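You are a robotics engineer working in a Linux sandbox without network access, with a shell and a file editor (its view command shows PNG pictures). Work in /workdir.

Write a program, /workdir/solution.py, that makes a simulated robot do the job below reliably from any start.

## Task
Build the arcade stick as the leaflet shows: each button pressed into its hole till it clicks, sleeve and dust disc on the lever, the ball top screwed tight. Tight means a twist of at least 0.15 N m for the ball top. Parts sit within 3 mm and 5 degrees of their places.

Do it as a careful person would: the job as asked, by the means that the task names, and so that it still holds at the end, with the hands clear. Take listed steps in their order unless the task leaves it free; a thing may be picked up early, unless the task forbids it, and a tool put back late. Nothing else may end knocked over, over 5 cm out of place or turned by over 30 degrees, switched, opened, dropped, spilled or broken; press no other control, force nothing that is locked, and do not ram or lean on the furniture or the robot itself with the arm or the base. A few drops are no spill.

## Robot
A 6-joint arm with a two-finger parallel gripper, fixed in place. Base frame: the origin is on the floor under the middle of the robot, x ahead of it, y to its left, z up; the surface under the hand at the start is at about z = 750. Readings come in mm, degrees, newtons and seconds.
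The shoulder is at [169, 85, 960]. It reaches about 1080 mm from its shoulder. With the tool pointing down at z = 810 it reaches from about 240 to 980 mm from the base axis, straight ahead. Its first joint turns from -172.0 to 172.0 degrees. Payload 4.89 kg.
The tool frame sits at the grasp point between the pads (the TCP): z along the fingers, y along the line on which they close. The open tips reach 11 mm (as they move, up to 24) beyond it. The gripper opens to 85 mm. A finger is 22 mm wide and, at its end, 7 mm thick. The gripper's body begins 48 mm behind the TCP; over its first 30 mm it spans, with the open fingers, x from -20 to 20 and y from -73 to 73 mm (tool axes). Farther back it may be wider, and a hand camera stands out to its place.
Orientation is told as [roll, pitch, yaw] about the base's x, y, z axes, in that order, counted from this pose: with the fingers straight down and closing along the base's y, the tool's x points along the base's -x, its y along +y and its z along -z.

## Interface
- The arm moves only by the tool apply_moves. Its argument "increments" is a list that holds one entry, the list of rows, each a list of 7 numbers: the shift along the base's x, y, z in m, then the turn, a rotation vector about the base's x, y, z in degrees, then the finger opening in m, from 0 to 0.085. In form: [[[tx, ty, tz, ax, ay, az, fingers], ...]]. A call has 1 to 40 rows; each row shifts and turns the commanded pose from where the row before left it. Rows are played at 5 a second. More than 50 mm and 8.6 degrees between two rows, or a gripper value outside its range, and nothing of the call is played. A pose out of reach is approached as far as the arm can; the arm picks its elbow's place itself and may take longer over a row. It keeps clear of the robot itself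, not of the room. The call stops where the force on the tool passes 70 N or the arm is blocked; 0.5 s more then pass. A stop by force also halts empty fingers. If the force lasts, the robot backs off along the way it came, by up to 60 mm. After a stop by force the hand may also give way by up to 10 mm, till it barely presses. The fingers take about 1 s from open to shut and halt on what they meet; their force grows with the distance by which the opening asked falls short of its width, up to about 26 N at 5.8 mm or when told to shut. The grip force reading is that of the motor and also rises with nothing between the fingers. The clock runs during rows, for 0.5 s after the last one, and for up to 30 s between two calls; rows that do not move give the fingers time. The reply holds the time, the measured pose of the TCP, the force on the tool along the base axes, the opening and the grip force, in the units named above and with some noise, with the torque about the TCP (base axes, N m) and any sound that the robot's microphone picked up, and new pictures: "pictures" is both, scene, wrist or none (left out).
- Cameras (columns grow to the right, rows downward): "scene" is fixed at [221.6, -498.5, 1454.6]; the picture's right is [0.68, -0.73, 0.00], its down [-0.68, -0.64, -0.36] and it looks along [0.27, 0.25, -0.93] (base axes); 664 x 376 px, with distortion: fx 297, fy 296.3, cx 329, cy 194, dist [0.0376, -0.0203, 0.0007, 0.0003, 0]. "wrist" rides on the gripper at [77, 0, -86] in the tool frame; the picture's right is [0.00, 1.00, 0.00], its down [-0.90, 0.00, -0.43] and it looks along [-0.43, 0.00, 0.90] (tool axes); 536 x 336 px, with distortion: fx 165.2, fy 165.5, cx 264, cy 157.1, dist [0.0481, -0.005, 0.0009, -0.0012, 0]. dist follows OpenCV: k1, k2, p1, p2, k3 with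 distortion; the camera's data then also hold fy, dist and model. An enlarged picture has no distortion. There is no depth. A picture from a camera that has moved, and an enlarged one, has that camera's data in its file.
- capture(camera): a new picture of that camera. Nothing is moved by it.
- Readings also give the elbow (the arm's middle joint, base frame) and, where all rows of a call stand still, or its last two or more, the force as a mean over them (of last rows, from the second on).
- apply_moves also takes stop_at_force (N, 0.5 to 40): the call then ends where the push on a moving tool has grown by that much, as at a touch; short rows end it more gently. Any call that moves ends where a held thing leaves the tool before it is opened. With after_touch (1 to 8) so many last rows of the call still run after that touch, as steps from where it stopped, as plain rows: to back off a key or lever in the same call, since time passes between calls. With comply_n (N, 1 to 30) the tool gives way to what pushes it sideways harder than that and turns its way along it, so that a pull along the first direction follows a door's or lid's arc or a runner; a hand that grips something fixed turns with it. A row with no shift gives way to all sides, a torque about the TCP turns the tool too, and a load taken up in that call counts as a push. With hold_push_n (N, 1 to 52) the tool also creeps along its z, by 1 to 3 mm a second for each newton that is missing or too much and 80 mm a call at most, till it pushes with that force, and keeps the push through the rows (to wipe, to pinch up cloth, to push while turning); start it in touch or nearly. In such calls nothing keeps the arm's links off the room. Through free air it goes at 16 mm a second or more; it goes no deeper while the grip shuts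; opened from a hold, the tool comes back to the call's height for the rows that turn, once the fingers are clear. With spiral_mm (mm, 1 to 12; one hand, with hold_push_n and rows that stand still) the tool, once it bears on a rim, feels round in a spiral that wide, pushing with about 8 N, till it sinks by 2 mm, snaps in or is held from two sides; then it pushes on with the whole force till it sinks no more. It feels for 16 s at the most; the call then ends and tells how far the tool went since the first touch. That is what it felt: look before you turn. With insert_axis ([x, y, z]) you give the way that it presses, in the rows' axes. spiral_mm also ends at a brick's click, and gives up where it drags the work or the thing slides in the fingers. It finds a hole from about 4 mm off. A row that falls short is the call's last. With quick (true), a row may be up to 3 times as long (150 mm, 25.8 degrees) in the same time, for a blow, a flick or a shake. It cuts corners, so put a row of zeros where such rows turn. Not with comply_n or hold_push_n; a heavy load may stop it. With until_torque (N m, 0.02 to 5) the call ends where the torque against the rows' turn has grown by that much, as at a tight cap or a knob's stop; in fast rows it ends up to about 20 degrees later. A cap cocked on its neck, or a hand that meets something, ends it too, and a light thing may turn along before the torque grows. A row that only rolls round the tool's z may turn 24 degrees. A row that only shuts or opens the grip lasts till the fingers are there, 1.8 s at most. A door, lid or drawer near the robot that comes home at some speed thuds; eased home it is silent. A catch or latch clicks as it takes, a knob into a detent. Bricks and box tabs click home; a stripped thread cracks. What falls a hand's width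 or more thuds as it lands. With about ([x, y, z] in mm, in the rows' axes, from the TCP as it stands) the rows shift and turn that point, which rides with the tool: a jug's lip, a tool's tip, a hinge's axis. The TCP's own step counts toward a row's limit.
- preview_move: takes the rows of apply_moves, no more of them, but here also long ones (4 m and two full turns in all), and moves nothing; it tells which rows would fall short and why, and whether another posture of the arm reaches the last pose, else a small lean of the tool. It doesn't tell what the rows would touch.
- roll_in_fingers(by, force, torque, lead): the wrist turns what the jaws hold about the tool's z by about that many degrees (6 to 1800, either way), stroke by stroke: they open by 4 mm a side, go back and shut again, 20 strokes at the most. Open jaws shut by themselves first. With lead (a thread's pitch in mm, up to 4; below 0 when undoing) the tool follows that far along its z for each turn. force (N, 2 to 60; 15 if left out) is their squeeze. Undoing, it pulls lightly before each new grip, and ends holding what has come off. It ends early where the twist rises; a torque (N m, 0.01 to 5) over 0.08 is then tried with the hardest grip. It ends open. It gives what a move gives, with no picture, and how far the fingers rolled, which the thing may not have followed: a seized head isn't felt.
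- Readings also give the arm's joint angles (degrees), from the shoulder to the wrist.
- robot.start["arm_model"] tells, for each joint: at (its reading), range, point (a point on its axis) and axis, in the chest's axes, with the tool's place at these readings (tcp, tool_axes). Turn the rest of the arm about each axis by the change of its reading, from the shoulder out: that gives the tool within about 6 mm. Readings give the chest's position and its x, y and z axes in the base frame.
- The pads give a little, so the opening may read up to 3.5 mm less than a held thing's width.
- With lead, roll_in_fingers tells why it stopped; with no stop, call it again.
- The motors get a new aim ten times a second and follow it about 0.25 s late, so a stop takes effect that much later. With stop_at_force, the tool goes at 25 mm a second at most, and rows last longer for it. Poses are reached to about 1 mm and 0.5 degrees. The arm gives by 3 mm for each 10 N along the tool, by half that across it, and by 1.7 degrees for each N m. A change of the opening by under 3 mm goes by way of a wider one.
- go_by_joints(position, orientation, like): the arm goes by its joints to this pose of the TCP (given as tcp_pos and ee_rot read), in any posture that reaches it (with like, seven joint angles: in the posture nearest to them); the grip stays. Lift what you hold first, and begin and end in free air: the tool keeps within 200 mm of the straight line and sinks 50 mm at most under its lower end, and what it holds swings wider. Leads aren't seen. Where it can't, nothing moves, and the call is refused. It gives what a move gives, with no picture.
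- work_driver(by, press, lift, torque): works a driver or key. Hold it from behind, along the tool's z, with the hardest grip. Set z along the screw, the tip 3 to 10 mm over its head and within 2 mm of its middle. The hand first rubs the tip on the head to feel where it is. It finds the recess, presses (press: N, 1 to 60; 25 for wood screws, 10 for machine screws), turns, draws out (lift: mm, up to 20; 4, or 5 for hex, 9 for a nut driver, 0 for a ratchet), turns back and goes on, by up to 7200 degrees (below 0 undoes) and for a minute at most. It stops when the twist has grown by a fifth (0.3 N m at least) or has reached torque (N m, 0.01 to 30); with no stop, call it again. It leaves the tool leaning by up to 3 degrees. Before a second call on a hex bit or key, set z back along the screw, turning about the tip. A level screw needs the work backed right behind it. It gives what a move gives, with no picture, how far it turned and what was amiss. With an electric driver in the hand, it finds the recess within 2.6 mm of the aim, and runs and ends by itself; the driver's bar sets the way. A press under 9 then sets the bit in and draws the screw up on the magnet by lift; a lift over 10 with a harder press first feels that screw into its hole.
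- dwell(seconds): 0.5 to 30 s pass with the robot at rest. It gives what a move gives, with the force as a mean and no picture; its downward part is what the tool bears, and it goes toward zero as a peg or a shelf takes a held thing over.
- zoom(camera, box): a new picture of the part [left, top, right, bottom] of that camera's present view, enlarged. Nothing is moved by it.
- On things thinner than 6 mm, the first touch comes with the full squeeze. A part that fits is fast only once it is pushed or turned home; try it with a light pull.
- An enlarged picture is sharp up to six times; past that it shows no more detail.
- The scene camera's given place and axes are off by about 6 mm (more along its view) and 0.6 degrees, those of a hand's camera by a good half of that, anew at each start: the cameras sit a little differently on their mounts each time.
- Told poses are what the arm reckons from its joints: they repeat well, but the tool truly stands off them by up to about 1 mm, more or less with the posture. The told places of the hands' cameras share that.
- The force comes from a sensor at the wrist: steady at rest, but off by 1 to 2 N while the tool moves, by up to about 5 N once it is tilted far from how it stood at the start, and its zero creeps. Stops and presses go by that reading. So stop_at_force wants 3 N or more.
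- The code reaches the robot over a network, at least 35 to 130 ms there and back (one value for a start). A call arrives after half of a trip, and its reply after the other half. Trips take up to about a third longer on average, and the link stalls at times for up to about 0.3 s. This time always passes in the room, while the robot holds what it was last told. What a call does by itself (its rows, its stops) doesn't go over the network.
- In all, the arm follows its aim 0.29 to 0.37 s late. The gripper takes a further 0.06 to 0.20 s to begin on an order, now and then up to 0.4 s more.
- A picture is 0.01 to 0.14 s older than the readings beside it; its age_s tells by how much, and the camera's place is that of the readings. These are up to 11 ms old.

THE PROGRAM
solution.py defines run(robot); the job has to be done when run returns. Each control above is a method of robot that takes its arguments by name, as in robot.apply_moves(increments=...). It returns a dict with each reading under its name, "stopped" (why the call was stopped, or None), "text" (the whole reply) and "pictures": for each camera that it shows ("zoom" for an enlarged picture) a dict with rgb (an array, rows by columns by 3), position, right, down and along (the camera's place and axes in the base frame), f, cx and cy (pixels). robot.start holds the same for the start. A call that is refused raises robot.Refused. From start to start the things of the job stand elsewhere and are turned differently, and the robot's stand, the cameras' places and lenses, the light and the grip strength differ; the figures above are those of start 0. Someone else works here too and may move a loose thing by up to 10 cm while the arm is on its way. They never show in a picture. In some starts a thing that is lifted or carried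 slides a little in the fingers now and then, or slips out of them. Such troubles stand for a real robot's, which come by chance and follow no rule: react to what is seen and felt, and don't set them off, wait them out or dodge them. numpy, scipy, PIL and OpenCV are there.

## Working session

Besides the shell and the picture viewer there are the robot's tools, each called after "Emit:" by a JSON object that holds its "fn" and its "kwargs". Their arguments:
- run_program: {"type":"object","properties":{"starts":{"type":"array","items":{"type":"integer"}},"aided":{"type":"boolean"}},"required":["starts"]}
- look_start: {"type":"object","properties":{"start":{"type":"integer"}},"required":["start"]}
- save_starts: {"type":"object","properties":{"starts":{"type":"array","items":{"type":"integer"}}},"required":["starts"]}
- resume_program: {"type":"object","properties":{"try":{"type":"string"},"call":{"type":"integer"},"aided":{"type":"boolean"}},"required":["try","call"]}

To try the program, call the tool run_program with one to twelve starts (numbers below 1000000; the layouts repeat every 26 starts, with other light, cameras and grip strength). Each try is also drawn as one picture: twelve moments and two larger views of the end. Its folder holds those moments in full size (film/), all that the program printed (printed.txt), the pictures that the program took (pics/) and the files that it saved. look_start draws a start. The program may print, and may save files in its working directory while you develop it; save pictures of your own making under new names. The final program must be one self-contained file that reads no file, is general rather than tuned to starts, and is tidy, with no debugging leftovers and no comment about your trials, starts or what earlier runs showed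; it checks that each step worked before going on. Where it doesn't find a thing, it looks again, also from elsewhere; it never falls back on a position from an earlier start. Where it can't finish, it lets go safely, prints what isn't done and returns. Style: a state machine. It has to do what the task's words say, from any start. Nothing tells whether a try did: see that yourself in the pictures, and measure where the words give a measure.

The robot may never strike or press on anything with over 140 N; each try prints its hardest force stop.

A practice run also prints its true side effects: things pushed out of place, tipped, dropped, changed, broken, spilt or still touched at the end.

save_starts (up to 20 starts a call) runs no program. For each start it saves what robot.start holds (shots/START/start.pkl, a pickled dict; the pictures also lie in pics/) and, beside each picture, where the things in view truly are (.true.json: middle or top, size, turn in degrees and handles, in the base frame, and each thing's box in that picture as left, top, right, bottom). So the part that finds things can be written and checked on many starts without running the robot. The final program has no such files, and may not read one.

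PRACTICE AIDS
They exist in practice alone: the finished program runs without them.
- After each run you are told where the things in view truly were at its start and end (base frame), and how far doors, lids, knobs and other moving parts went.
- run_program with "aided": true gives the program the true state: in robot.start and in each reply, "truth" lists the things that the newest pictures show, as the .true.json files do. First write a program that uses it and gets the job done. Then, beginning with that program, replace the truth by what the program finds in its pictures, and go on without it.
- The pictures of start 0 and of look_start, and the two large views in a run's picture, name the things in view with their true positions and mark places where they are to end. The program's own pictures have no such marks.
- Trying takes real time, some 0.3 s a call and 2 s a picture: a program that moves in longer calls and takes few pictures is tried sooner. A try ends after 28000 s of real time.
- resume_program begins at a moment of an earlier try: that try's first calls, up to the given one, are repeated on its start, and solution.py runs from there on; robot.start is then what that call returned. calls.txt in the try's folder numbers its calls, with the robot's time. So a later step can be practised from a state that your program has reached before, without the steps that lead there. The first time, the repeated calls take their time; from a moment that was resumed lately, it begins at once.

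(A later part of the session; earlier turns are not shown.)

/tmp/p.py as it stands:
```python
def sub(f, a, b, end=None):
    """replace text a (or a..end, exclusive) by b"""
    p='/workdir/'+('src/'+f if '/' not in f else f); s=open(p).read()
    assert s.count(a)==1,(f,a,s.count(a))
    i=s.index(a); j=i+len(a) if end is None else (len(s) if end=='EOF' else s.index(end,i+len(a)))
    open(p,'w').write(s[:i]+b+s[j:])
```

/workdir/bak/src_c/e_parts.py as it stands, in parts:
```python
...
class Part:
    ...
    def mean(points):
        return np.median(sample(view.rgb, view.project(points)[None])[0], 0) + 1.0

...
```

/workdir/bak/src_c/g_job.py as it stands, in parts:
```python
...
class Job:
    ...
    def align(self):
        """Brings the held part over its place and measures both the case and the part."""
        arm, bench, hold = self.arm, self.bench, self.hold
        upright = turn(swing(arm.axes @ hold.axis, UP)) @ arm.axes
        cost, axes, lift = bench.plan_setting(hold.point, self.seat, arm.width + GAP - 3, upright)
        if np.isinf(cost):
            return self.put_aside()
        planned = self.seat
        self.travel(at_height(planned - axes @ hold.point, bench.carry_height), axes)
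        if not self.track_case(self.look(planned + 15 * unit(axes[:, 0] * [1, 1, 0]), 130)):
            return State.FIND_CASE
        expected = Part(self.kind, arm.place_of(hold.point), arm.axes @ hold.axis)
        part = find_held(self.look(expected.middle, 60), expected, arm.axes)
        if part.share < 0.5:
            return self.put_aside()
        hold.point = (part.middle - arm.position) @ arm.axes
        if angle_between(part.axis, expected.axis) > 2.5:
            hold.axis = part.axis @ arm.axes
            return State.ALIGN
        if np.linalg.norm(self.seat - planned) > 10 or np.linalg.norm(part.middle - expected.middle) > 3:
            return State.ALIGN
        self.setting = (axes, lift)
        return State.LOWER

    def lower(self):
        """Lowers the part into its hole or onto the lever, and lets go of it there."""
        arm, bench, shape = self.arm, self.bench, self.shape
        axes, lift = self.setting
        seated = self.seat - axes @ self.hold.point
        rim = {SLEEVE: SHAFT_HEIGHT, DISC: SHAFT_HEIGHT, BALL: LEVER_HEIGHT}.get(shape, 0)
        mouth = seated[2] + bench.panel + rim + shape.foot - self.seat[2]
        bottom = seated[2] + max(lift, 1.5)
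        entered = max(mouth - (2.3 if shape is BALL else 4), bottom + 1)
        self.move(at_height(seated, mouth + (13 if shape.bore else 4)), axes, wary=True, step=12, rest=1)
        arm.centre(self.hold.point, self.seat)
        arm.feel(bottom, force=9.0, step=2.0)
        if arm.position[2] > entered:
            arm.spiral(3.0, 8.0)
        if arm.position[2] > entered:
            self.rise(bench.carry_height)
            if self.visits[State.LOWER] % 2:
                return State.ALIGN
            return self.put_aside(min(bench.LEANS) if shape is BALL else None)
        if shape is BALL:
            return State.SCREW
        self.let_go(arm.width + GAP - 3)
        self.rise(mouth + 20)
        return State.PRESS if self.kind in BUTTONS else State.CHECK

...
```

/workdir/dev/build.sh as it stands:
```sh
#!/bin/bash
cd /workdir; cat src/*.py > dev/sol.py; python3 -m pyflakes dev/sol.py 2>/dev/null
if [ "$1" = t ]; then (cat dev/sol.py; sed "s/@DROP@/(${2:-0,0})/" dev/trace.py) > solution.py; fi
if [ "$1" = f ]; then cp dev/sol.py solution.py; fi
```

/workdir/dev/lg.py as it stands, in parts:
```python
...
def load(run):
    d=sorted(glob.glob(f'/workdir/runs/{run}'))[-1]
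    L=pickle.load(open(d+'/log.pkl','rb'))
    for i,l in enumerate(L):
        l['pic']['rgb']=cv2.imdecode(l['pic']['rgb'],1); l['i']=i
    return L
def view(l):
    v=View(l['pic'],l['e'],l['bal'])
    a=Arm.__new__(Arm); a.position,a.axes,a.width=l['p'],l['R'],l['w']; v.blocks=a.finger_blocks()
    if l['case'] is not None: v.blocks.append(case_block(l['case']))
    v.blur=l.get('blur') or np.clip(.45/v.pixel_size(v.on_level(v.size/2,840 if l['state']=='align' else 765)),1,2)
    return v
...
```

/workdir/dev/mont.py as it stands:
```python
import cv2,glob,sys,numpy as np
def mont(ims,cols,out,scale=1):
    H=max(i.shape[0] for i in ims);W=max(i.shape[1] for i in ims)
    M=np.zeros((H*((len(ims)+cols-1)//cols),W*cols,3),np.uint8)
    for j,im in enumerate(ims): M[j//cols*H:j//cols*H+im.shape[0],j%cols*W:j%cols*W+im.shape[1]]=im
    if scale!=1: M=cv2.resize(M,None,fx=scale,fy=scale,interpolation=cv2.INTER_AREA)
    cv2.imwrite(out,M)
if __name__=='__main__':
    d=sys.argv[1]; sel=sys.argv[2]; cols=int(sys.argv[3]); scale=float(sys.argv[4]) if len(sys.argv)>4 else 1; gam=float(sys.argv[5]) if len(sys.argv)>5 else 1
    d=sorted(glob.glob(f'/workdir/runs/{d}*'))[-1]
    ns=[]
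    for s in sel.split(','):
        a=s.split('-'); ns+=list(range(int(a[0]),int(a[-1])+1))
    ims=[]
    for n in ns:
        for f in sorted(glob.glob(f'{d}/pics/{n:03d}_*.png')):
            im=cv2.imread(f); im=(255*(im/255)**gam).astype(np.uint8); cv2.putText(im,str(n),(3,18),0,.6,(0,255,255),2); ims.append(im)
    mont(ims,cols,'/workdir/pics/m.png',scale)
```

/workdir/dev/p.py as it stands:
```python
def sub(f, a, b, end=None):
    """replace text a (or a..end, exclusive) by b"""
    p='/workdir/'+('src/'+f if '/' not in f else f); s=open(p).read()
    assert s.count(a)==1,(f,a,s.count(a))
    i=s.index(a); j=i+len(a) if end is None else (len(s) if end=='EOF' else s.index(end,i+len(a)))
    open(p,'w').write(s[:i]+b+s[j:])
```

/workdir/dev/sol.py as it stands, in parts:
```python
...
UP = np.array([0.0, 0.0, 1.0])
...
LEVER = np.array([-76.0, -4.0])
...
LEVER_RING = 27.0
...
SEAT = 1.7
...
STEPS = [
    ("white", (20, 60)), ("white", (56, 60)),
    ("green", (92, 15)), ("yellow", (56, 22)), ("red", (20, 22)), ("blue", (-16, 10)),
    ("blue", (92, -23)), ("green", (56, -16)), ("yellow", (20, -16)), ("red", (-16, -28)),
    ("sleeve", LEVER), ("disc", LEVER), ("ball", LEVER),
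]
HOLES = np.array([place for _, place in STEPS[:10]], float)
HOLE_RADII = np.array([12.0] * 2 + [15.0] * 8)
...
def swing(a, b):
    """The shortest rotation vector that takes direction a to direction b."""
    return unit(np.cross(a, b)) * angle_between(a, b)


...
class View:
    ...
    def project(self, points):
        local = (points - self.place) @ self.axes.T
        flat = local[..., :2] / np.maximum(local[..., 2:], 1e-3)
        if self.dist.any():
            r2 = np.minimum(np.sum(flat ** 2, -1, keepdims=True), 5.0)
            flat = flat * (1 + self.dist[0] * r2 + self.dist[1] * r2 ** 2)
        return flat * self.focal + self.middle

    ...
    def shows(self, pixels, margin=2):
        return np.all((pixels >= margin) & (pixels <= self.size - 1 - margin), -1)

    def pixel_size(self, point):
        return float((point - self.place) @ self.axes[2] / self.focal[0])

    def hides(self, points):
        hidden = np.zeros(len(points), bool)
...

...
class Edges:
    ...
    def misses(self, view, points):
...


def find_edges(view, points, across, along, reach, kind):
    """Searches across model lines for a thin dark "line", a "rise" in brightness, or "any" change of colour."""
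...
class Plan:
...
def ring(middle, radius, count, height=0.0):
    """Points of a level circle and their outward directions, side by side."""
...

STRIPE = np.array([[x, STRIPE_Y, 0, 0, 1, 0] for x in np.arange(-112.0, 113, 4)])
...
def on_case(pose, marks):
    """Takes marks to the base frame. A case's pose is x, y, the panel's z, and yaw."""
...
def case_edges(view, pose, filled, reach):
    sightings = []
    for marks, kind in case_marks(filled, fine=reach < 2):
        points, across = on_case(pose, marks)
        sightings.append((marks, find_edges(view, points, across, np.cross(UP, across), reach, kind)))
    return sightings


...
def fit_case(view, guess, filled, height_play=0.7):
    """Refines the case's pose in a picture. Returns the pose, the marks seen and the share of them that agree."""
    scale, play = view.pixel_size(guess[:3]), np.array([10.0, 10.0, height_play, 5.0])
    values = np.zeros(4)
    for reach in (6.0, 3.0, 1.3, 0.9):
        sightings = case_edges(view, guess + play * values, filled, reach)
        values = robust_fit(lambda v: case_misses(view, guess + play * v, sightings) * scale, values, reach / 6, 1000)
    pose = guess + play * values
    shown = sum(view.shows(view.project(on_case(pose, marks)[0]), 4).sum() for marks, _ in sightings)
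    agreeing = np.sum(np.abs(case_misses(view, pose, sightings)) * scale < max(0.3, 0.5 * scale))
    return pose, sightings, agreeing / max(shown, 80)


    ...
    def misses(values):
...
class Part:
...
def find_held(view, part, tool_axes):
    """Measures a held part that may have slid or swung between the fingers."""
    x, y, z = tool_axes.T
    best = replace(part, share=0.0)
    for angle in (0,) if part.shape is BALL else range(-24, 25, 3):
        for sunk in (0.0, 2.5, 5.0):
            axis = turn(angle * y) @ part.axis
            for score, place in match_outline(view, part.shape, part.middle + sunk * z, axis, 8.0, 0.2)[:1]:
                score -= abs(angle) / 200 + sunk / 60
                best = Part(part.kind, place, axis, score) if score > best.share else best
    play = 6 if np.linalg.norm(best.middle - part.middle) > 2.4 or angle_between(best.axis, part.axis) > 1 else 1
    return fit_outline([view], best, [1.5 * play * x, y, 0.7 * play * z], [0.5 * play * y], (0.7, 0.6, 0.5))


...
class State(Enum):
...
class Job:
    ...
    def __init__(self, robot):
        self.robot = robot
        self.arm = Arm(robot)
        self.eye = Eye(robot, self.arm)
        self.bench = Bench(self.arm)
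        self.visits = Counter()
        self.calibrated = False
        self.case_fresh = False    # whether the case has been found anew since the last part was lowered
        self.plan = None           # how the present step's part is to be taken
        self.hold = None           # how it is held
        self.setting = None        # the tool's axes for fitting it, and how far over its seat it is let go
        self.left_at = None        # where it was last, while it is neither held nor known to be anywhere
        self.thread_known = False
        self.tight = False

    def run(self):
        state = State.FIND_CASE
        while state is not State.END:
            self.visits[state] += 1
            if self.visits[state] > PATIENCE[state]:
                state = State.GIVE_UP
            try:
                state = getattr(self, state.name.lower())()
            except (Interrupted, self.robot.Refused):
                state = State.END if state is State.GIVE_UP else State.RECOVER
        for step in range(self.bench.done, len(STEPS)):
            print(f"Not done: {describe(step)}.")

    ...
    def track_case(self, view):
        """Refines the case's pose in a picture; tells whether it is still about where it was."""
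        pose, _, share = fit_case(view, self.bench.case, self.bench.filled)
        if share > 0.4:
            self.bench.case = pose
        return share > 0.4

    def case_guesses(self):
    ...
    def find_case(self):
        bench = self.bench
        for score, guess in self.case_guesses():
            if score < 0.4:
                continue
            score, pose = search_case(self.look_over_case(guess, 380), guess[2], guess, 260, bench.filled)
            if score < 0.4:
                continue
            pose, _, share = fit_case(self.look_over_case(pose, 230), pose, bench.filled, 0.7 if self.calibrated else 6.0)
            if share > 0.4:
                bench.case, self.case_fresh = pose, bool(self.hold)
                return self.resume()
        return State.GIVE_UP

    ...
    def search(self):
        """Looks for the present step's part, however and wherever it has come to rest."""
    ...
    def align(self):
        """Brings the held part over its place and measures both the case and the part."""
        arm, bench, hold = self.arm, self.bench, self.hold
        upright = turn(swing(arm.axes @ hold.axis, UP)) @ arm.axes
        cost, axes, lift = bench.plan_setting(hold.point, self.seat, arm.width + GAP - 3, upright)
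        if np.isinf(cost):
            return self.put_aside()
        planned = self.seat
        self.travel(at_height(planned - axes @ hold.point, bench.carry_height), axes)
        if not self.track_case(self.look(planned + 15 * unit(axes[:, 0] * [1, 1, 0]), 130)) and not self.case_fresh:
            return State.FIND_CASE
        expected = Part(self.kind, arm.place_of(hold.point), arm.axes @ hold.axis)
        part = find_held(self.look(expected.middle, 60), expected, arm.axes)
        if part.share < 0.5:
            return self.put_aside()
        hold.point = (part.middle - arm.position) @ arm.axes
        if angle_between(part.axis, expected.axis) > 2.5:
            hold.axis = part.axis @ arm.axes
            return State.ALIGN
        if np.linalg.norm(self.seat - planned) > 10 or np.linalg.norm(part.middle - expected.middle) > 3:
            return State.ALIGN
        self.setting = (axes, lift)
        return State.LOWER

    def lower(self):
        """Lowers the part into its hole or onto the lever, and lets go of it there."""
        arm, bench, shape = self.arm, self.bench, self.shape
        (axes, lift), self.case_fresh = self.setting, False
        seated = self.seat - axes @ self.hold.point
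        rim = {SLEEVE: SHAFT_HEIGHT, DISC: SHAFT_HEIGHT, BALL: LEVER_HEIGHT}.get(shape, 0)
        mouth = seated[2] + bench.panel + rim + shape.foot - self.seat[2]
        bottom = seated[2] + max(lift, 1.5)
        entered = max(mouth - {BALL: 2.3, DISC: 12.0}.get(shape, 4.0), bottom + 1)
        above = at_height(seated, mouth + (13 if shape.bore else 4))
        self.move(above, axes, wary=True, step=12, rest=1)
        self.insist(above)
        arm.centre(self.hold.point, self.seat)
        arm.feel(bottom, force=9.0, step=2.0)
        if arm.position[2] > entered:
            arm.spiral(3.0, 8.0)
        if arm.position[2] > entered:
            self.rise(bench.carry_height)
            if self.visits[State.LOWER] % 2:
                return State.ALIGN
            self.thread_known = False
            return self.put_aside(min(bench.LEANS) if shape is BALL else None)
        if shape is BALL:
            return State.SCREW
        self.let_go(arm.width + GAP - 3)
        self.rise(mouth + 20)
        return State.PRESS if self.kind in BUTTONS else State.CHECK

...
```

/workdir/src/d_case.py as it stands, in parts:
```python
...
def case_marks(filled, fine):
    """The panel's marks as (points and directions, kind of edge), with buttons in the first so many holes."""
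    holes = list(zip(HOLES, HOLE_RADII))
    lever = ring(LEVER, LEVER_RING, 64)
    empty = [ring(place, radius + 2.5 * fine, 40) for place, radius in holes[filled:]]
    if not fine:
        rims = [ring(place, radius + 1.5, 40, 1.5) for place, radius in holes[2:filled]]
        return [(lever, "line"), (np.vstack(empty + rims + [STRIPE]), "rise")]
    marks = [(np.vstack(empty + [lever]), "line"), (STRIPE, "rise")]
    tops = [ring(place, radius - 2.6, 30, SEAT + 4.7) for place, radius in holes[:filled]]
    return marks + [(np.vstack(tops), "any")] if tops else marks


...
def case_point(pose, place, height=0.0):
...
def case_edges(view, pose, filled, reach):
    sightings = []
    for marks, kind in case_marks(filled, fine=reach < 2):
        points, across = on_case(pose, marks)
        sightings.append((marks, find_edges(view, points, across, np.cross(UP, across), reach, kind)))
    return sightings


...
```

```bash
cd /workdir && sed -n '/^\[11\]/,/^\[12\]/p' runs/029_start133/printed.txt | cut -c1-190 | head -50; sed -n '/^\[12\]/,$p' runs/029_start134/printed.txt | cut -c1-190 | head -40;  sed -n '/^\[10\]/,/^\[12\]/p' runs/029_start130/printed.txt | cut -c1-190 | head -50
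```

```text
[11] approach #356 t=641 pic=61
      measure disc[721.9 434.4 763.2]t0b0s0.86
    grasp(c0.0 yaw24lean-0 [ 0.   0.  17.4] w38)
[11] grasp #360 t=649 pic=62
    hold [-0.6  0.  17.2] up-lean 0 None w 37.5 
[11] align #371 t=666 pic=62
      fit_case d=[ 0.  -0.1 -0.1 -0. ] share=0.86
      find_held d=[ 0.4 -0.3 -0. ] turn=0.0 share=0.95
    hold [-0.2 -0.3 17.2] up-lean 0 None w 37.5 [yaw24lean0, 4.69]
[11] lower #374 t=671 pic=64
   #384 appl p=[504.7 587.6 839.3] w=37.5 F=[-0.6  0.2  0.9] row 13: TOUCH 
   SPIRAL ['e first touch: [0.3, 0.8, 0.2]']
   #385 appl p=[504.7 588.3 838.7] w=37.5 F=[-0.6 -0.3  2.5] row 3: it sank and bears again, or is held from tw 
[11] align #386 t=694 pic=64
      fit_case d=[ 0.   0.   0.1 -0. ] share=0.92
      find_held d=[ 0.2 -0.3 -0.8] turn=23.5 share=0.54
    hold [-0.  -0.6 16.4] up-lean 24 None w 37.5 [yaw24lean0, 4.69]
[11] align #389 t=695 pic=66
      fit_case d=[-0.2 -0.   0.1 -0. ] share=0.79
      find_held d=[-0.8  0.6  0.6] turn=3.4 share=0.71
    hold [-0.8  0.1 17. ] up-lean 27 None w 37.5 [yaw24lean0, 4.69]
[11] align #393 t=699 pic=68
      fit_case d=[0.1 0.  0.1 0. ] share=0.80
      find_held d=[-0.1  0.1  0.1] turn=0.0 share=0.70
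    hold [-0.9  0.1 17.1] up-lean 27 None w 37.5 [yaw24lean27, 9.75]
[11] lower #396 t=701 pic=70
   #406 appl p=[497.6 584.4 839.6] w=37.5 F=[0.  2.  2.4] row 12: TOUCH 
   SPIRAL ['first touch: [-1.0, -0.6, 0.1]']
   #407 appl p=[496.7 583.2 824.9] w=37.5 F=[0.9 2.2 2.5] row 3: it sank and bears again, or is held from tw 
[11] check #409 t=727 pic=70
      fit_case d=[ 0.1  0.2 -0.2  0. ] share=0.86
      fit_outline d=[ 0.2 -0.6  0.3] share=0.83
[12] approach #414 t=731 pic=72
[12] approach #304 t=560 pic=60
      measure ball[823.3 204.5 771. ]t0b0s0.94
[12] approach #308 t=568 pic=61
      measure ball[823.  204.7 771.1]t0b0s0.77
    grasp(c0.7 yaw-36lean-0 [ 0.   0.  13.8] w34)
[12] grasp #310 t=570 pic=62
    hold [ 0.1 -0.  14.3] up-lean -0 None w 34.0 
[12] align #314 t=578 pic=62
      fit_case d=[ 0.4 -0.2  0.3 -0. ] share=0.39
    hold [ 0.1 -0.  14.3] up-lean -0 None w 34.0 [yaw36lean8, 5.63]
[12] find_case #316 t=586 pic=63
      search_case [0.80, [563.1 378.4 799.9 351. ]]
      fit_case d=[ 0.1 -0.6  0.3 -0.2] share=0.51
    [563.1 377.8 800.2 350.8]
[12] align #321 t=594 pic=65
      fit_case d=[ 0.3  0.5 -0.1  0. ] share=0.46
      find_held d=[-0.6  0.4 -0.5] turn=-0.0 share=0.94
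    hold [-0.5  0.4 13.8] up-lean -0 None w 34.0 [yaw25lean-0, 0.00]
[12] lower #324 t=599 pic=67
[12] screw #334 t=614 pic=67
   #335 roll p=[486.7 385.4 858.2] w=50.7 F=[-0.8 -0.5  0.8] None 
   #336 roll p=[486.7 385.1 858.3] w=50.3 F=[-0.2 -0.2  0.7] None 
   #337 roll p=[486.9 385.1 858.5] w=50.3 F=[-0.2  0.1  0.2] the twist at the wrist rose to the torque asked for 
[12] check #339 t=740 pic=67
      fit_case d=[-0.7 -0.2  0.1  0.2] share=0.49
      fit_outline d=[-0.5  0.2  0.4] share=0.90
[13] inspect #342 t=741 pic=69
      fit_case d=[ 0.2 -0.5 -0.1 -0.1] share=0.47
END done 13 calls 344 pics 70 t 744.0
                                                                                                                                                                                              
[10] approach #332 t=597 pic=58
      measure sleeve[ 633.6 -189.7  761.1]t0b0s0.94
    grasp(c0.4 yaw36lean-0 [ 0.   0.  19.2] w14)
[10] grasp #336 t=606 pic=59
    hold [ 0.3  0.  19.4] up-lean 0 None w 13.6 
[10] align #340 t=615 pic=59
      fit_case d=[0.  0.  0.1 0.1] share=0.91
      find_held d=[-1.5  0.4  1.8] turn=2.0 share=0.95
    hold [-1.3  0.4 21.2] up-lean 0 None w 13.6 [yaw16lean0, 0.00]
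[10] lower #345 t=621 pic=61
   #355 appl p=[ 573.1 -306.6  855.4] w=13.6 F=[0.2 0.  0.7] row 12: TOUCH 
   SPIRAL ['first touch: [1.4, 1.0, -24.9]']
   #356 appl p=[ 574.4 -305.7  830.4] w=13.6 F=[0.3 0.1 1. ] row 3: it sank and bears again, or is held from tw 
[10] check #358 t=644 pic=61
      fit_case d=[-0.3  0.1 -0.2  0. ] share=0.87
      fit_outline d=[-0.1  0.1 -0.1] share=0.86
[11] approach #361 t=646 pic=63
      measure disc[ 584.1 -584.   762.5]t0b0s0.89
    grasp(c0.0 yaw-72lean-0 [ 0.   0.  17.4] w38)
[11] grasp #365 t=655 pic=64
    hold [-0.2  0.  17.6] up-lean -0 None w 38.1 
[11] align #375 t=670 pic=64
      fit_case d=[ 0.1 -0.1  0.1 -0.1] share=0.77
      find_held d=[-0.  -0.9 -0.1] turn=-0.0 share=0.95
    hold [-0.3 -0.9 17.5] up-lean -0 None w 38.1 [yaw-72lean-0, 4.33]
[11] lower #378 t=675 pic=66
   #388 appl p=[ 575.3 -305.   841.9] w=38.1 F=[0.4 0.1 0. ] row 11: TOUCH 
   SPIRAL ['first touch: [-1.1, -1.8, 0.3]']
   #389 appl p=[ 573.8 -305.9  822.6] w=38.1 F=[ 0.6  0.  -0.3] row 3: it sank and bears again, or is held from tw 
[11] check #391 t=700 pic=66
      fit_case d=[-0.3 -0.2  0.2  0.1] share=0.78
      fit_outline d=[-0.5 -0.3  0.9] share=0.78
[12] approach #394 t=702 pic=68
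```

```bash
cd /workdir && python3 - <<'E'
import re,glob,numpy as np
rows=[]
for d in sorted(glob.glob('runs/02[3489]_*')):
    t=open(d+'/printed.txt').read(); step=0; S={}
    for l in t.splitlines():
        m=re.match(r'\[(\d+)\] (\w+)',l)
        if m: step=int(m[1]); st=m[2]
        m=re.search(r'fit_case d=.* share=([\d.]+)',l)
        if m: S.setdefault(step,[]).append(float(m[1]))
    if S: rows.append((min(max(v) for v in S.values()),d[5:],' '.join(f"{max(v):.2f}" for k,v in S.items())))
for r in sorted(rows)[:10]: print(*r)
print()
for d in sorted(glob.glob('runs/02[3489]_*')):
    L=open(d+'/printed.txt').read().splitlines()
    for i,l in enumerate(L):
        m=re.match(r'\[(\d+)\] (\w+)',l)
        if m: step=int(m[1])
        m=re.search(r'find_held d=\[(.*)\] turn=(\S+) share=(\S+)',l)
        if m:
            v=np.array(m[1].split(),float)
            if np.linalg.norm(v)>1.6 or abs(float(m[2]))>1.5:
                nxt=' '.join(L[i+1:i+7]); sp=re.search(r'first touch: (\[.*?\])',nxt)
                print(d[5:],step,v,m[2],m[3],sp[1] if sp else '')
E
```

```text
0.41 024_start92 0.99 0.90 0.83 0.76 0.79 0.79 0.77 0.69 0.64 0.69 0.66 0.66 0.55 0.41
0.46 023_start72 0.83 0.80 0.70 0.72 0.68 0.75 0.78 0.73 0.71 0.75 0.67 0.70 0.56 0.46
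0.46 023_start77 0.98 0.90 0.86 0.83 0.85 0.76 0.75 0.65 0.68 0.72 0.75 0.73 0.68 0.46
0.46 029_start131 0.90 0.98 0.96 0.79 0.78 0.68 0.76 0.69 0.74 0.73 0.65 0.71 0.54 0.46
0.47 029_start134 0.90 0.97 0.86 0.90 0.81 0.76 0.74 0.68 0.75 0.69 0.64 0.65 0.51 0.47
0.48 024_start81 0.99 0.89 0.82 0.82 0.87 0.81 0.55 0.73 0.74 0.92 0.97 0.84 0.79 0.48
0.49 023_start67 0.93 0.91 0.94 0.77 0.78 0.67 0.79 0.83 0.70 0.82 0.62 0.67 0.60 0.49
0.49 023_start79 0.91 0.98 0.91 0.80 0.81 0.69 0.76 0.73 0.79 0.74 0.73 0.75 0.49 0.56
0.49 028_start108 0.94 0.99 0.89 0.90 0.86 0.71 0.77 0.70 0.69 0.74 0.69 0.70 0.55 0.49
0.5 024_start82 0.97 1.00 0.90 0.79 0.84 0.77 0.80 0.82 0.73 0.77 0.73 0.81 0.50 0.55

023_start58 7 [-1.8 -1.   0.1] -0.1 0.90 
023_start61 10 [-1.6 -0.4  1. ] 1.8 1.00 
023_start64 10 [-1.2 -0.2  1.2] 1.9 0.94 
023_start65 9 [-0.4  1.5 -0.7] -0.0 0.97 
023_start67 12 [-1.  -1.4  0.2] 0.0 0.98 
023_start69 11 [-1.3 -0.4  0.9] -0.2 0.96 
023_start71 6 [1.8 0.8 4.8] -2.0 0.88 
023_start71 6 [ 0.2  0.  -0.2] -2.1 0.93 
023_start71 10 [-1.2  0.5  0.8] 1.9 0.92 
023_start72 12 [-1.5 -0.   0.6] 0.0 1.00 
023_start77 0 [-1.8  0.4  0.5] 0.1 0.77 
023_start77 2 [-0.1  0.8  3.4] 0.2 0.91 
023_start77 4 [-0.6  1.   2.5] -0.1 0.89 
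023_start77 9 [0.9 1.4 3. ] 0.0 0.89 
023_start77 12 [-1.2  0.7  0.8] -0.0 0.97 
024_start83 3 [1.2 1.2 0. ] -0.1 0.93 
024_start83 7 [ 2.   0.2 -0.6] -0.1 0.92 
024_start83 8 [ 1.1  1.2 -0.3] -0.0 0.93 
024_start86 9 [-1.2  0.9  0.8] 0.0 0.91 
024_start94 6 [0.3 0.7 4.4] -0.2 0.94 
028_start108 11 [-0.3  0.1  2. ] 0.0 0.93 [0.2, 0.2, -24.4]
028_start108 12 [-2.2  0.7 -0.3] -0.0 0.60 
028_start111 6 [ 1.8  0.8 -0.3] -0.1 0.94 
028_start111 11 [-0.3  1.2  2.3] -0.4 0.94 
028_start116 10 [-0.2 -0.8  0.4] 1.8 0.96 
028_start116 11 [ 1.  -0.7  1.7] 0.0 0.97 
028_start116 11 [ 1.6 -0.7 -0.9] 0.1 0.73 
028_start116 12 [-0.4 -1.   1.5] -0.0 0.75 
028_start119 6 [-1.2  1.2 -0.1] -0.0 0.91 
028_start122 8 [-0.9  1.4  0.1] -0.1 0.88 
028_start122 11 [1.  0.1 1.3] 0.2 0.94 
028_start122 12 [-1.7  0.6 -0.3] -0.0 0.59 
028_start125 2 [ 0.4  1.6 -0. ] -0.0 0.92 
028_start125 7 [ 1.6  0.7 -0.2] -0.1 0.89 
028_start125 9 [ 1.5  1.  -0.1] -0.0 0.91 
028_start125 11 [1.1 1.3 0.9] 0.0 0.85 
029_start126 9 [ 1.4  0.8 -0. ] -0.0 0.91 
029_start127 6 [ 0.8  1.4 -0.1] -0.0 0.89 
029_start127 9 [ 1.7  1.  -0.3] -0.1 0.94 
029_start127 10 [-1.2  1.   1. ] 1.7 0.96 
029_start130 10 [-1.5  0.4  1.8] 2.0 0.95 [1.4, 1.0, -24.9]
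029_start131 0 [0.3 1.6 0. ] -0.0 0.85 
029_start131 1 [ 0.3  1.6 -0. ] -0.0 0.84 
029_start131 10 [-0.4  1.7  0.1] -0.0 0.85 
029_start133 11 [ 0.2 -0.3 -0.8] 23.5 0.54 
029_start133 11 [-0.8  0.6  0.6] 3.4 0.71 
029_start142 8 [ 1.4  0.7 -0.5] -0.3 0.91 
029_start142 10 [-1.4  1.   1.5] 1.9 0.89 
029_start148 8 [-1.9 -0.4  0.3] -0.1 0.92 
```

```bash
cd /workdir && python3 dev/lg.py 029_start134 62,63,64,69 2 1
```

```text
(no output)
```

View /workdir/pics/m.png

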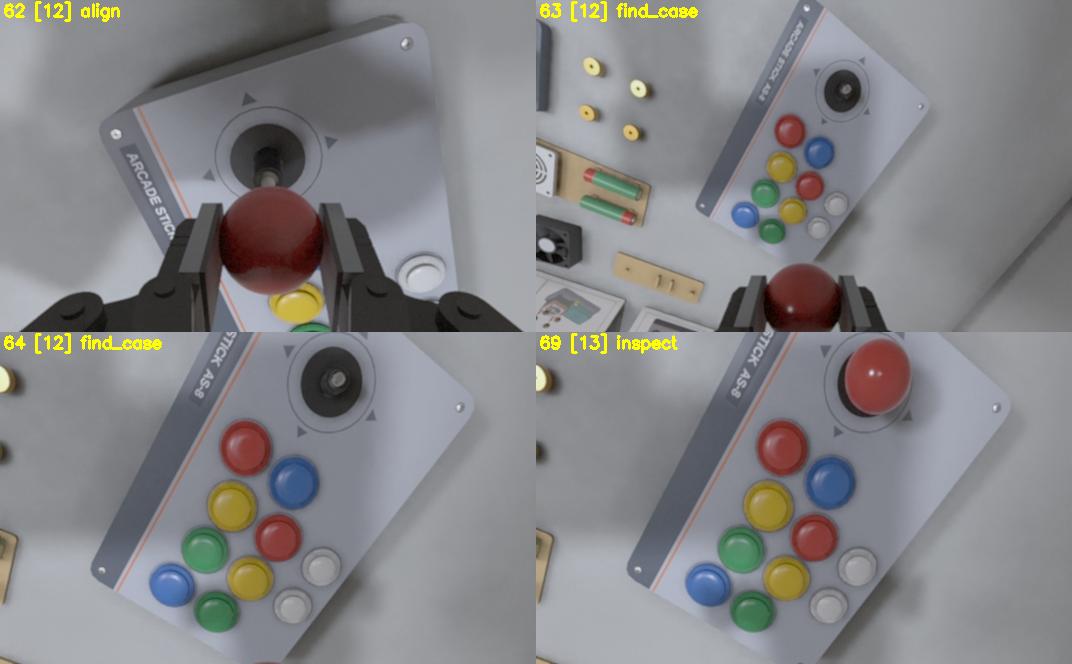

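```bash
cd /workdir/dev && cat > t15.py <<'E'
from lg import *
import glob,os
cands={'lever':lambda:(ring(LEVER,LEVER_RING,64),'line'),'stripe':lambda:(STRIPE,'rise')}
for dr,h in ((-2.6,SEAT+4.7),(-2.6,SEAT+4.55),(-2.5,SEAT+4.2),(-2.8,SEAT+4.7),(1.5,0.0),(1.5,1.2),(1.5,2.5),(-2.4,3.6)):
    cands[f'b{dr},{h:.1f}']=(lambda dr=dr,h=h:(np.vstack([ring(p,r+dr,30,h) for p,r in zip(HOLES,HOLE_RADII)]),'any'))
print(list(cands))
tot=[]
for d in sorted(glob.glob('/workdir/runs/02[49]_*')):
    n=os.path.basename(d); L=load(n); l=L[-1]
    if l['state']!='inspect': continue
    v=view(l); pose,_,share=fit_case(v,l['case'],10); sc=v.pixel_size(pose[:3]); row=[];bias=[]
    for k,f in cands.items():
        marks,kind=f(); pts,ac=on_case(pose,marks); e=find_edges(v,pts,ac,np.cross(UP,ac),.9,kind)
        m=e.misses(v,pts)*sc; row.append(np.sum(np.abs(m)<max(.3,.5*sc))/v.shows(v.project(pts),4).sum()); bias.append(np.median(m))
    tot.append((row,bias)); print(n,f'{share:.2f} {sc:.2f}',np.array(row))
print(np.mean(tot,0))
E
python3 t15.py
```

```text
['lever', 'stripe', 'b-2.6,6.4', 'b-2.6,6.2', 'b-2.5,5.9', 'b-2.8,6.4', 'b1.5,0.0', 'b1.5,1.2', 'b1.5,2.5', 'b-2.4,3.6']
024_start105 0.56 0.68 [0.93 1.   0.43 0.43 0.33 0.59 0.46 0.54 0.58 0.33]
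024_start80 0.57 0.68 [0.66 1.   0.47 0.46 0.38 0.66 0.46 0.41 0.42 0.39]
024_start81 0.48 0.68 [0.66 1.   0.34 0.37 0.35 0.62 0.35 0.46 0.49 0.33]
024_start82 0.55 0.68 [0.93 1.   0.41 0.43 0.25 0.6  0.46 0.48 0.51 0.29]
024_start83 0.61 0.68 [0.7  1.   0.5  0.49 0.4  0.76 0.54 0.67 0.69 0.34]
024_start85 0.51 0.68 [0.64 1.   0.39 0.37 0.33 0.53 0.35 0.36 0.46 0.29]
024_start86 0.55 0.68 [0.69 1.   0.45 0.45 0.35 0.58 0.34 0.4  0.4  0.32]
024_start89 0.53 0.68 [0.67 1.   0.42 0.41 0.35 0.56 0.29 0.45 0.47 0.33]
024_start92 0.41 0.68 [0.47 1.   0.28 0.29 0.26 0.4  0.25 0.31 0.36 0.29]
024_start94 0.59 0.68 [0.67 1.   0.5  0.49 0.43 0.61 0.3  0.41 0.42 0.38]
024_start97 0.57 0.68 [0.98 1.   0.44 0.45 0.35 0.63 0.47 0.5  0.5  0.32]
029_start126 0.51 0.68 [0.58 1.   0.4  0.4  0.32 0.54 0.38 0.47 0.45 0.26]
029_start127 0.54 0.68 [0.7  1.   0.43 0.42 0.36 0.61 0.34 0.43 0.47 0.36]
029_start128 0.57 0.68 [0.75 1.   0.44 0.44 0.36 0.58 0.38 0.41 0.47 0.33]
029_start129 0.53 0.68 [0.66 1.   0.42 0.42 0.34 0.63 0.37 0.43 0.46 0.4 ]
029_start130 0.56 0.68 [0.69 1.   0.46 0.46 0.37 0.63 0.41 0.39 0.46 0.3 ]
029_start131 0.46 0.68 [0.8  1.   0.31 0.31 0.23 0.44 0.34 0.51 0.51 0.29]
029_start133 0.53 0.68 [0.7  1.   0.41 0.42 0.34 0.65 0.38 0.51 0.52 0.36]
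029_start134 0.47 0.68 [0.76 1.   0.33 0.32 0.26 0.5  0.29 0.42 0.5  0.28]
029_start137 0.53 0.68 [0.67 1.   0.41 0.4  0.28 0.58 0.42 0.44 0.49 0.26]
029_start141 0.57 0.68 [0.66 1.   0.47 0.48 0.39 0.66 0.34 0.37 0.43 0.38]
029_start142 0.54 0.68 [0.78 1.   0.42 0.43 0.3  0.61 0.35 0.46 0.52 0.36]
029_start148 0.54 0.68 [0.88 1.   0.41 0.4  0.29 0.6  0.43 0.49 0.52 0.36]
[[ 0.72  1.    0.41  0.41  0.33  0.59  0.38  0.45  0.48  0.33]
 [ 0.14  0.    0.31  0.31  0.37  0.14 -0.01 -0.07 -0.06  0.04]]
```

```bash
cd /workdir/dev && cat > t15.py <<'E'
from lg import *
import glob,os
cands={}
for dr,h in ((-2.6,6.4),(-2.8,6.4),(-2.9,6.4),(-3.0,6.4),(-3.1,6.4),(-3.2,6.4),(-2.9,6.8),(-3.1,6.8),(-2.9,6.0),(-3.1,6.0)):
    cands[f'b{dr},{h:.1f}']=(lambda dr=dr,h=h:(np.vstack([ring(p,r+dr,30,h) for p,r in zip(HOLES,HOLE_RADII)]),'any'))
print(list(cands))
tot={}
for d in sorted(glob.glob('/workdir/runs/02[49]_*')):
    n=os.path.basename(d); L=load(n)
    for key,l in (('inspect',L[-1]),('align',[l for l in L if l['done']==10 and l['state']=='align'][0]),('check',[l for l in L if l['done']==11 and l['state']=='check'][0])):
        v=view(l); pose,_,share=fit_case(v,l['case'],10); sc=v.pixel_size(pose[:3]); row=[];bias=[]
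        for k,f in cands.items():
            marks,kind=f(); pts,ac=on_case(pose,marks); e=find_edges(v,pts,ac,np.cross(UP,ac),.9,kind)
            e.found&=~v.hides(pts)
            m=e.misses(v,pts)*sc; row.append(np.sum(np.abs(m)<max(.3,.5*sc))/max(1,(v.shows(v.project(pts),4)&~v.hides(pts)).sum())); bias.append(np.median(m))
        tot.setdefault(key,[]).append((row,bias))
for k,t in tot.items(): print(k); print(np.nanmean(t,0)); print(np.min(t,0)[0])
E
python3 t15.py 2>/dev/null
```

```text
['b-2.6,6.4', 'b-2.8,6.4', 'b-2.9,6.4', 'b-3.0,6.4', 'b-3.1,6.4', 'b-3.2,6.4', 'b-2.9,6.8', 'b-3.1,6.8', 'b-2.9,6.0', 'b-3.1,6.0']
inspect
[[ 0.41  0.59  0.63  0.61  0.55  0.48  0.61  0.53  0.63  0.56]
 [ 0.31  0.14  0.05 -0.04 -0.14 -0.23  0.05 -0.14  0.05 -0.14]]
[0.28 0.4  0.42 0.44 0.44 0.42 0.45 0.43 0.39 0.4 ]
align
[[ 0.62  0.62  0.49  0.31  0.19  0.14  0.39  0.23  0.58  0.32]
 [ 0.05 -0.12 -0.2  -0.29 -0.38 -0.46 -0.27 -0.42 -0.11 -0.29]]
[0.1  0.19 0.08 0.08 0.   0.   0.04 0.1  0.3  0.  ]
check
[[ 0.6   0.62  0.49  0.33  0.22  0.16  0.37  0.23  0.58  0.35]
 [ 0.07 -0.1  -0.19 -0.28 -0.38 -0.46 -0.25 -0.41 -0.1  -0.28]]
[0.32 0.42 0.33 0.19 0.07 0.05 0.24 0.1  0.46 0.2 ]
```

```bash
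cd /workdir && python3 - <<'E'
import sys; sys.path.insert(0,'/workdir/dev')
from p import sub
sub('d_case.py','ring(place, radius - 2.6, 30, SEAT + 4.7)','ring(place, radius - 2.8, 30, SEAT + 4.5)')
sub('d_case.py','''        points, across = on_case(pose, marks)
        sightings.append(''','''        marks = marks[~view.hides(on_case(pose, marks)[0] + 3 * UP)]
        points, across = on_case(pose, marks)
        sightings.append(''')
E
dev/build.sh; cd dev; cat > t16.py <<'E'
from lg import *
import glob,os
rng=np.random.default_rng(0)
res={}
for d in sorted(glob.glob('/workdir/runs/02[49]_*')):
    n=os.path.basename(d); L=load(n); seen=set()
    for l in L:
        key=(l['state'],l['done'])
        if l['state'] not in('align','check','inspect') or l['done']<9 or key in seen or l['height']<100: continue
        seen.add(key); v=view(l); f=min(l['done'],10)
        try:
            pose,_,s=fit_case(v,l['case'],f)
            w=[]
            for sh in ((36,0),(-36,0),(12,0),(0,38),(20,20)):
                g=l['case'].copy(); g[:3]=case_point(g,sh); p2,_,s2=fit_case(v,g,f)
                w.append(s2 if np.linalg.norm(p2[:2]-pose[:2])>2 else 0)
        except Exception as e: print(n,key,repr(e)); continue
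        res.setdefault(key,[]).append((s,*w))
for k,r in res.items():
    r=np.array(r); print(k,'true min/med',r[:,0].min().round(2),np.median(r[:,0]).round(2),'wrong max',r[:,1:].max(0),'med',np.median(r[:,1:],0))
E
python3 t16.py 2>&1 | tail -30
```

```text
029_start131 ('align', 10) ValueError('cannot convert float NaN to integer')
029_start131 ('check', 10) ValueError('cannot convert float NaN to integer')
029_start131 ('align', 11) ValueError('cannot convert float NaN to integer')
029_start131 ('check', 11) ValueError('cannot convert float NaN to integer')
029_start131 ('align', 12) ValueError('cannot convert float NaN to integer')
029_start131 ('check', 12) ValueError('cannot convert float NaN to integer')
029_start133 ('inspect', 13) ValueError('cannot convert float NaN to integer')
029_start134 ('align', 10) ValueError('cannot convert float NaN to integer')
029_start134 ('align', 11) ValueError('cannot convert float NaN to integer')
029_start134 ('align', 12) ValueError('cannot convert float NaN to integer')
029_start137 ('check', 10) ValueError('cannot convert float NaN to integer')
029_start137 ('check', 11) ValueError('cannot convert float NaN to integer')
029_start137 ('align', 12) ValueError('cannot convert float NaN to integer')
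029_start141 ('align', 9) ValueError('cannot convert float NaN to integer')
029_start141 ('align', 11) ValueError('cannot convert float NaN to integer')
029_start142 ('align', 9) ValueError('cannot convert float NaN to integer')
029_start142 ('align', 10) ValueError('cannot convert float NaN to integer')
029_start142 ('check', 10) ValueError('cannot convert float NaN to integer')
029_start142 ('align', 11) ValueError('cannot convert float NaN to integer')
029_start142 ('check', 11) ValueError('cannot convert float NaN to integer')
029_start148 ('align', 10) ValueError('cannot convert float NaN to integer')
029_start148 ('check', 10) ValueError('cannot convert float NaN to integer')
('align', 9) true min/med 0.75 0.79 wrong max [0.45 0.37 0.37 0.34 0.17] med [0.33 0.28 0.27 0.1  0.1 ]
('align', 11) true min/med 0.66 0.8 wrong max [0.32 0.31 0.34 0.28 0.17] med [0.21 0.25 0.25 0.23 0.13]
('align', 12) true min/med 0.54 0.67 wrong max [0.39 0.36 0.31 0.32 0.18] med [0.29 0.29 0.23 0.23 0.12]
('check', 12) true min/med 0.52 0.67 wrong max [0.41 0.32 0.3  0.31 0.15] med [0.33 0.28 0.25 0.2  0.11]
('inspect', 13) true min/med 0.61 0.71 wrong max [0.48 0.38 0.26 0.34 0.14] med [0.29 0.34 0.22 0.27 0.11]
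('align', 10) true min/med 0.64 0.77 wrong max [0.32 0.35 0.34 0.28 0.17] med [0.19 0.25 0.17 0.24 0.12]
('check', 10) true min/med 0.62 0.79 wrong max [0.36 0.35 0.36 0.28 0.18] med [0.29 0.27 0.23 0.22 0.11]
('check', 11) true min/med 0.66 0.81 wrong max [0.34 0.33 0.33 0.29 0.2 ] med [0.28 0.27 0.25 0.23 0.12]
```

```bash
cd /workdir && python3 - <<'E'
import sys; sys.path.insert(0,'/workdir/dev')
from p import sub
sub('d_case.py','''        marks = marks[~view.hides(on_case(pose, marks)[0] + 3 * UP)]
''','')
sub('d_case.py','''    shown = sum(view.shows(view.project(on_case(pose, marks)[0]), 4).sum() for marks, _ in sightings)
''','''    points = on_case(pose, np.vstack([marks for marks, _ in sightings]))[0]
    shown = np.sum(view.shows(view.project(points), 4) & ~view.hides(points + 3 * UP))
''')
sub('d_case.py','''        sightings.append((marks, find_edges(view, points, across, np.cross(UP, across), reach, kind)))
''','''        edges = find_edges(view, points, across, np.cross(UP, across), reach, kind)
        edges.found &= ~view.hides(points + 3 * UP)
        sightings.append((marks, edges))
''')
sub('g_job.py','''            try:
                state = getattr(self, state.name.lower())()
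            except (Interrupted, self.robot.Refused):
                state = State.END if state is State.GIVE_UP else State.RECOVER
''','''            try:
                following = getattr(self, state.name.lower())()
            except (Interrupted, self.robot.Refused):
                following = State.END if state is State.GIVE_UP else State.RECOVER
            self.case_fresh, state = state is State.FIND_CASE, following
''')
sub('g_job.py','# whether the case has been found anew since the last part was lowered','# whether the case has just been found anew')
sub('g_job.py','''        if share > 0.4:
            self.bench.case = pose
        return share > 0.4
''','''        if share > 0.48:
            self.bench.case = pose
        return share > 0.48 or self.case_fresh
''')
sub('g_job.py','bench.case, self.case_fresh = pose, bool(self.hold)','bench.case = pose')
sub('g_job.py',', 130)) and not self.case_fresh:',', 130)):')
sub('g_job.py','(axes, lift), self.case_fresh = self.setting, False','axes, lift = self.setting')
sub('e_parts.py','''                score -= abs(angle) / 200 + sunk / 60
''','''                score -= abs(angle) / 200 + sunk / 60 + abs((place - part.middle) @ x) / 40
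''')
E
dev/build.sh; cd dev; python3 t16.py 2>&1 | tail -30; grep -n case_fresh *.py | grep -v sol.py
```

```text
('align', 9) true min/med 0.75 0.79 wrong max [0.45 0.36 0.38 0.34 0.17] med [0.34 0.29 0.3  0.1  0.09]
('align', 10) true min/med 0.64 0.78 wrong max [0.34 0.37 0.38 0.28 0.17] med [0.22 0.26 0.24 0.21 0.11]
('check', 10) true min/med 0.62 0.79 wrong max [0.36 0.35 0.36 0.28 0.18] med [0.28 0.26 0.24 0.21 0.1 ]
('align', 11) true min/med 0.66 0.79 wrong max [0.34 0.31 0.34 0.28 0.17] med [0.2  0.26 0.25 0.21 0.12]
('check', 11) true min/med 0.66 0.81 wrong max [0.34 0.33 0.33 0.29 0.2 ] med [0.27 0.26 0.25 0.22 0.12]
('align', 12) true min/med 0.51 0.64 wrong max [0.39 0.36 0.31 0.32 0.18] med [0.28 0.28 0.23 0.23 0.12]
('check', 12) true min/med 0.52 0.67 wrong max [0.41 0.32 0.32 0.31 0.15] med [0.32 0.27 0.26 0.2  0.11]
('inspect', 13) true min/med 0.52 0.71 wrong max [0.48 0.38 0.27 0.34 0.14] med [0.29 0.34 0.22 0.26 0.11]
```

```bash
cd /workdir/dev && cat > t17.py <<'E'
from lg import *
for n,step in (('029_start130',10),('029_start142',10),('029_start127',10),('023_start61',10),('023_start64',10),('023_start71',6),('023_start77',2),('023_start77',4),('023_start77',9),('024_start94',6),('029_start133',11),('028_start108',11),('028_start111',11)):
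    L=load(n)
    for l in L:
        if l['done']==step and l['state']=='align' and l['height']==60:
            v=view(l); p=Part(STEPS[step][0],l['p']+l['R']@l['hold'][0],l['R']@l['hold'][1])
            r=find_held(v,p,l['R']); print(n,step,(r.middle-p.middle)@l['R'],swing(p.axis,r.axis)@l['R'][:,1]//.1/10,round(r.share,2))
E
python3 t17.py
```

```text
029_start130 10 [-1.26  0.4   1.39] 1.8 0.97
029_start142 10 [-1.2   0.99  1.14] 1.7 0.9
029_start127 10 [-1.17  1.05  0.99] 1.7 0.96
023_start61 10 [-1.62 -0.45  0.96] 1.8 1.0
023_start64 10 [-0.83 -0.2   0.67] 1.6 0.94
023_start71 6 [1.84 0.82 4.82] -2.0 0.88
023_start71 6 [ 0.19  0.01 -0.2 ] -2.1 0.93
023_start77 2 [-0.05  0.83  3.45] 0.1 0.91
023_start77 2 [ 0.01 -0.07 -0.03] 0.0 0.92
023_start77 4 [-0.58  1.02  2.48] -0.1 0.89
023_start77 9 [0.88 1.36 3.01] 0.0 0.89
023_start77 9 [-0.2  -0.5  -0.12] -0.1 0.92
024_start94 6 [0.2  0.74 4.49] -0.2 0.94
024_start94 6 [-0.05 -0.19 -0.11] -0.1 0.9
029_start133 11 [ 0.38 -0.3  -0.01] 0.0 0.95
029_start133 11 [ 0.17 -0.28 -0.79] 23.5 0.54
029_start133 11 [-0.77  0.64  0.6 ] 3.3 0.71
029_start133 11 [-0.06  0.07  0.12] 0.0 0.7
028_start108 11 [-0.28  0.12  2.02] 0.0 0.93
028_start111 11 [-0.34  1.21  2.26] -0.4 0.94
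```

```bash
cd /workdir && dev/build.sh t 0.15,0
```

```text
(no output)
```

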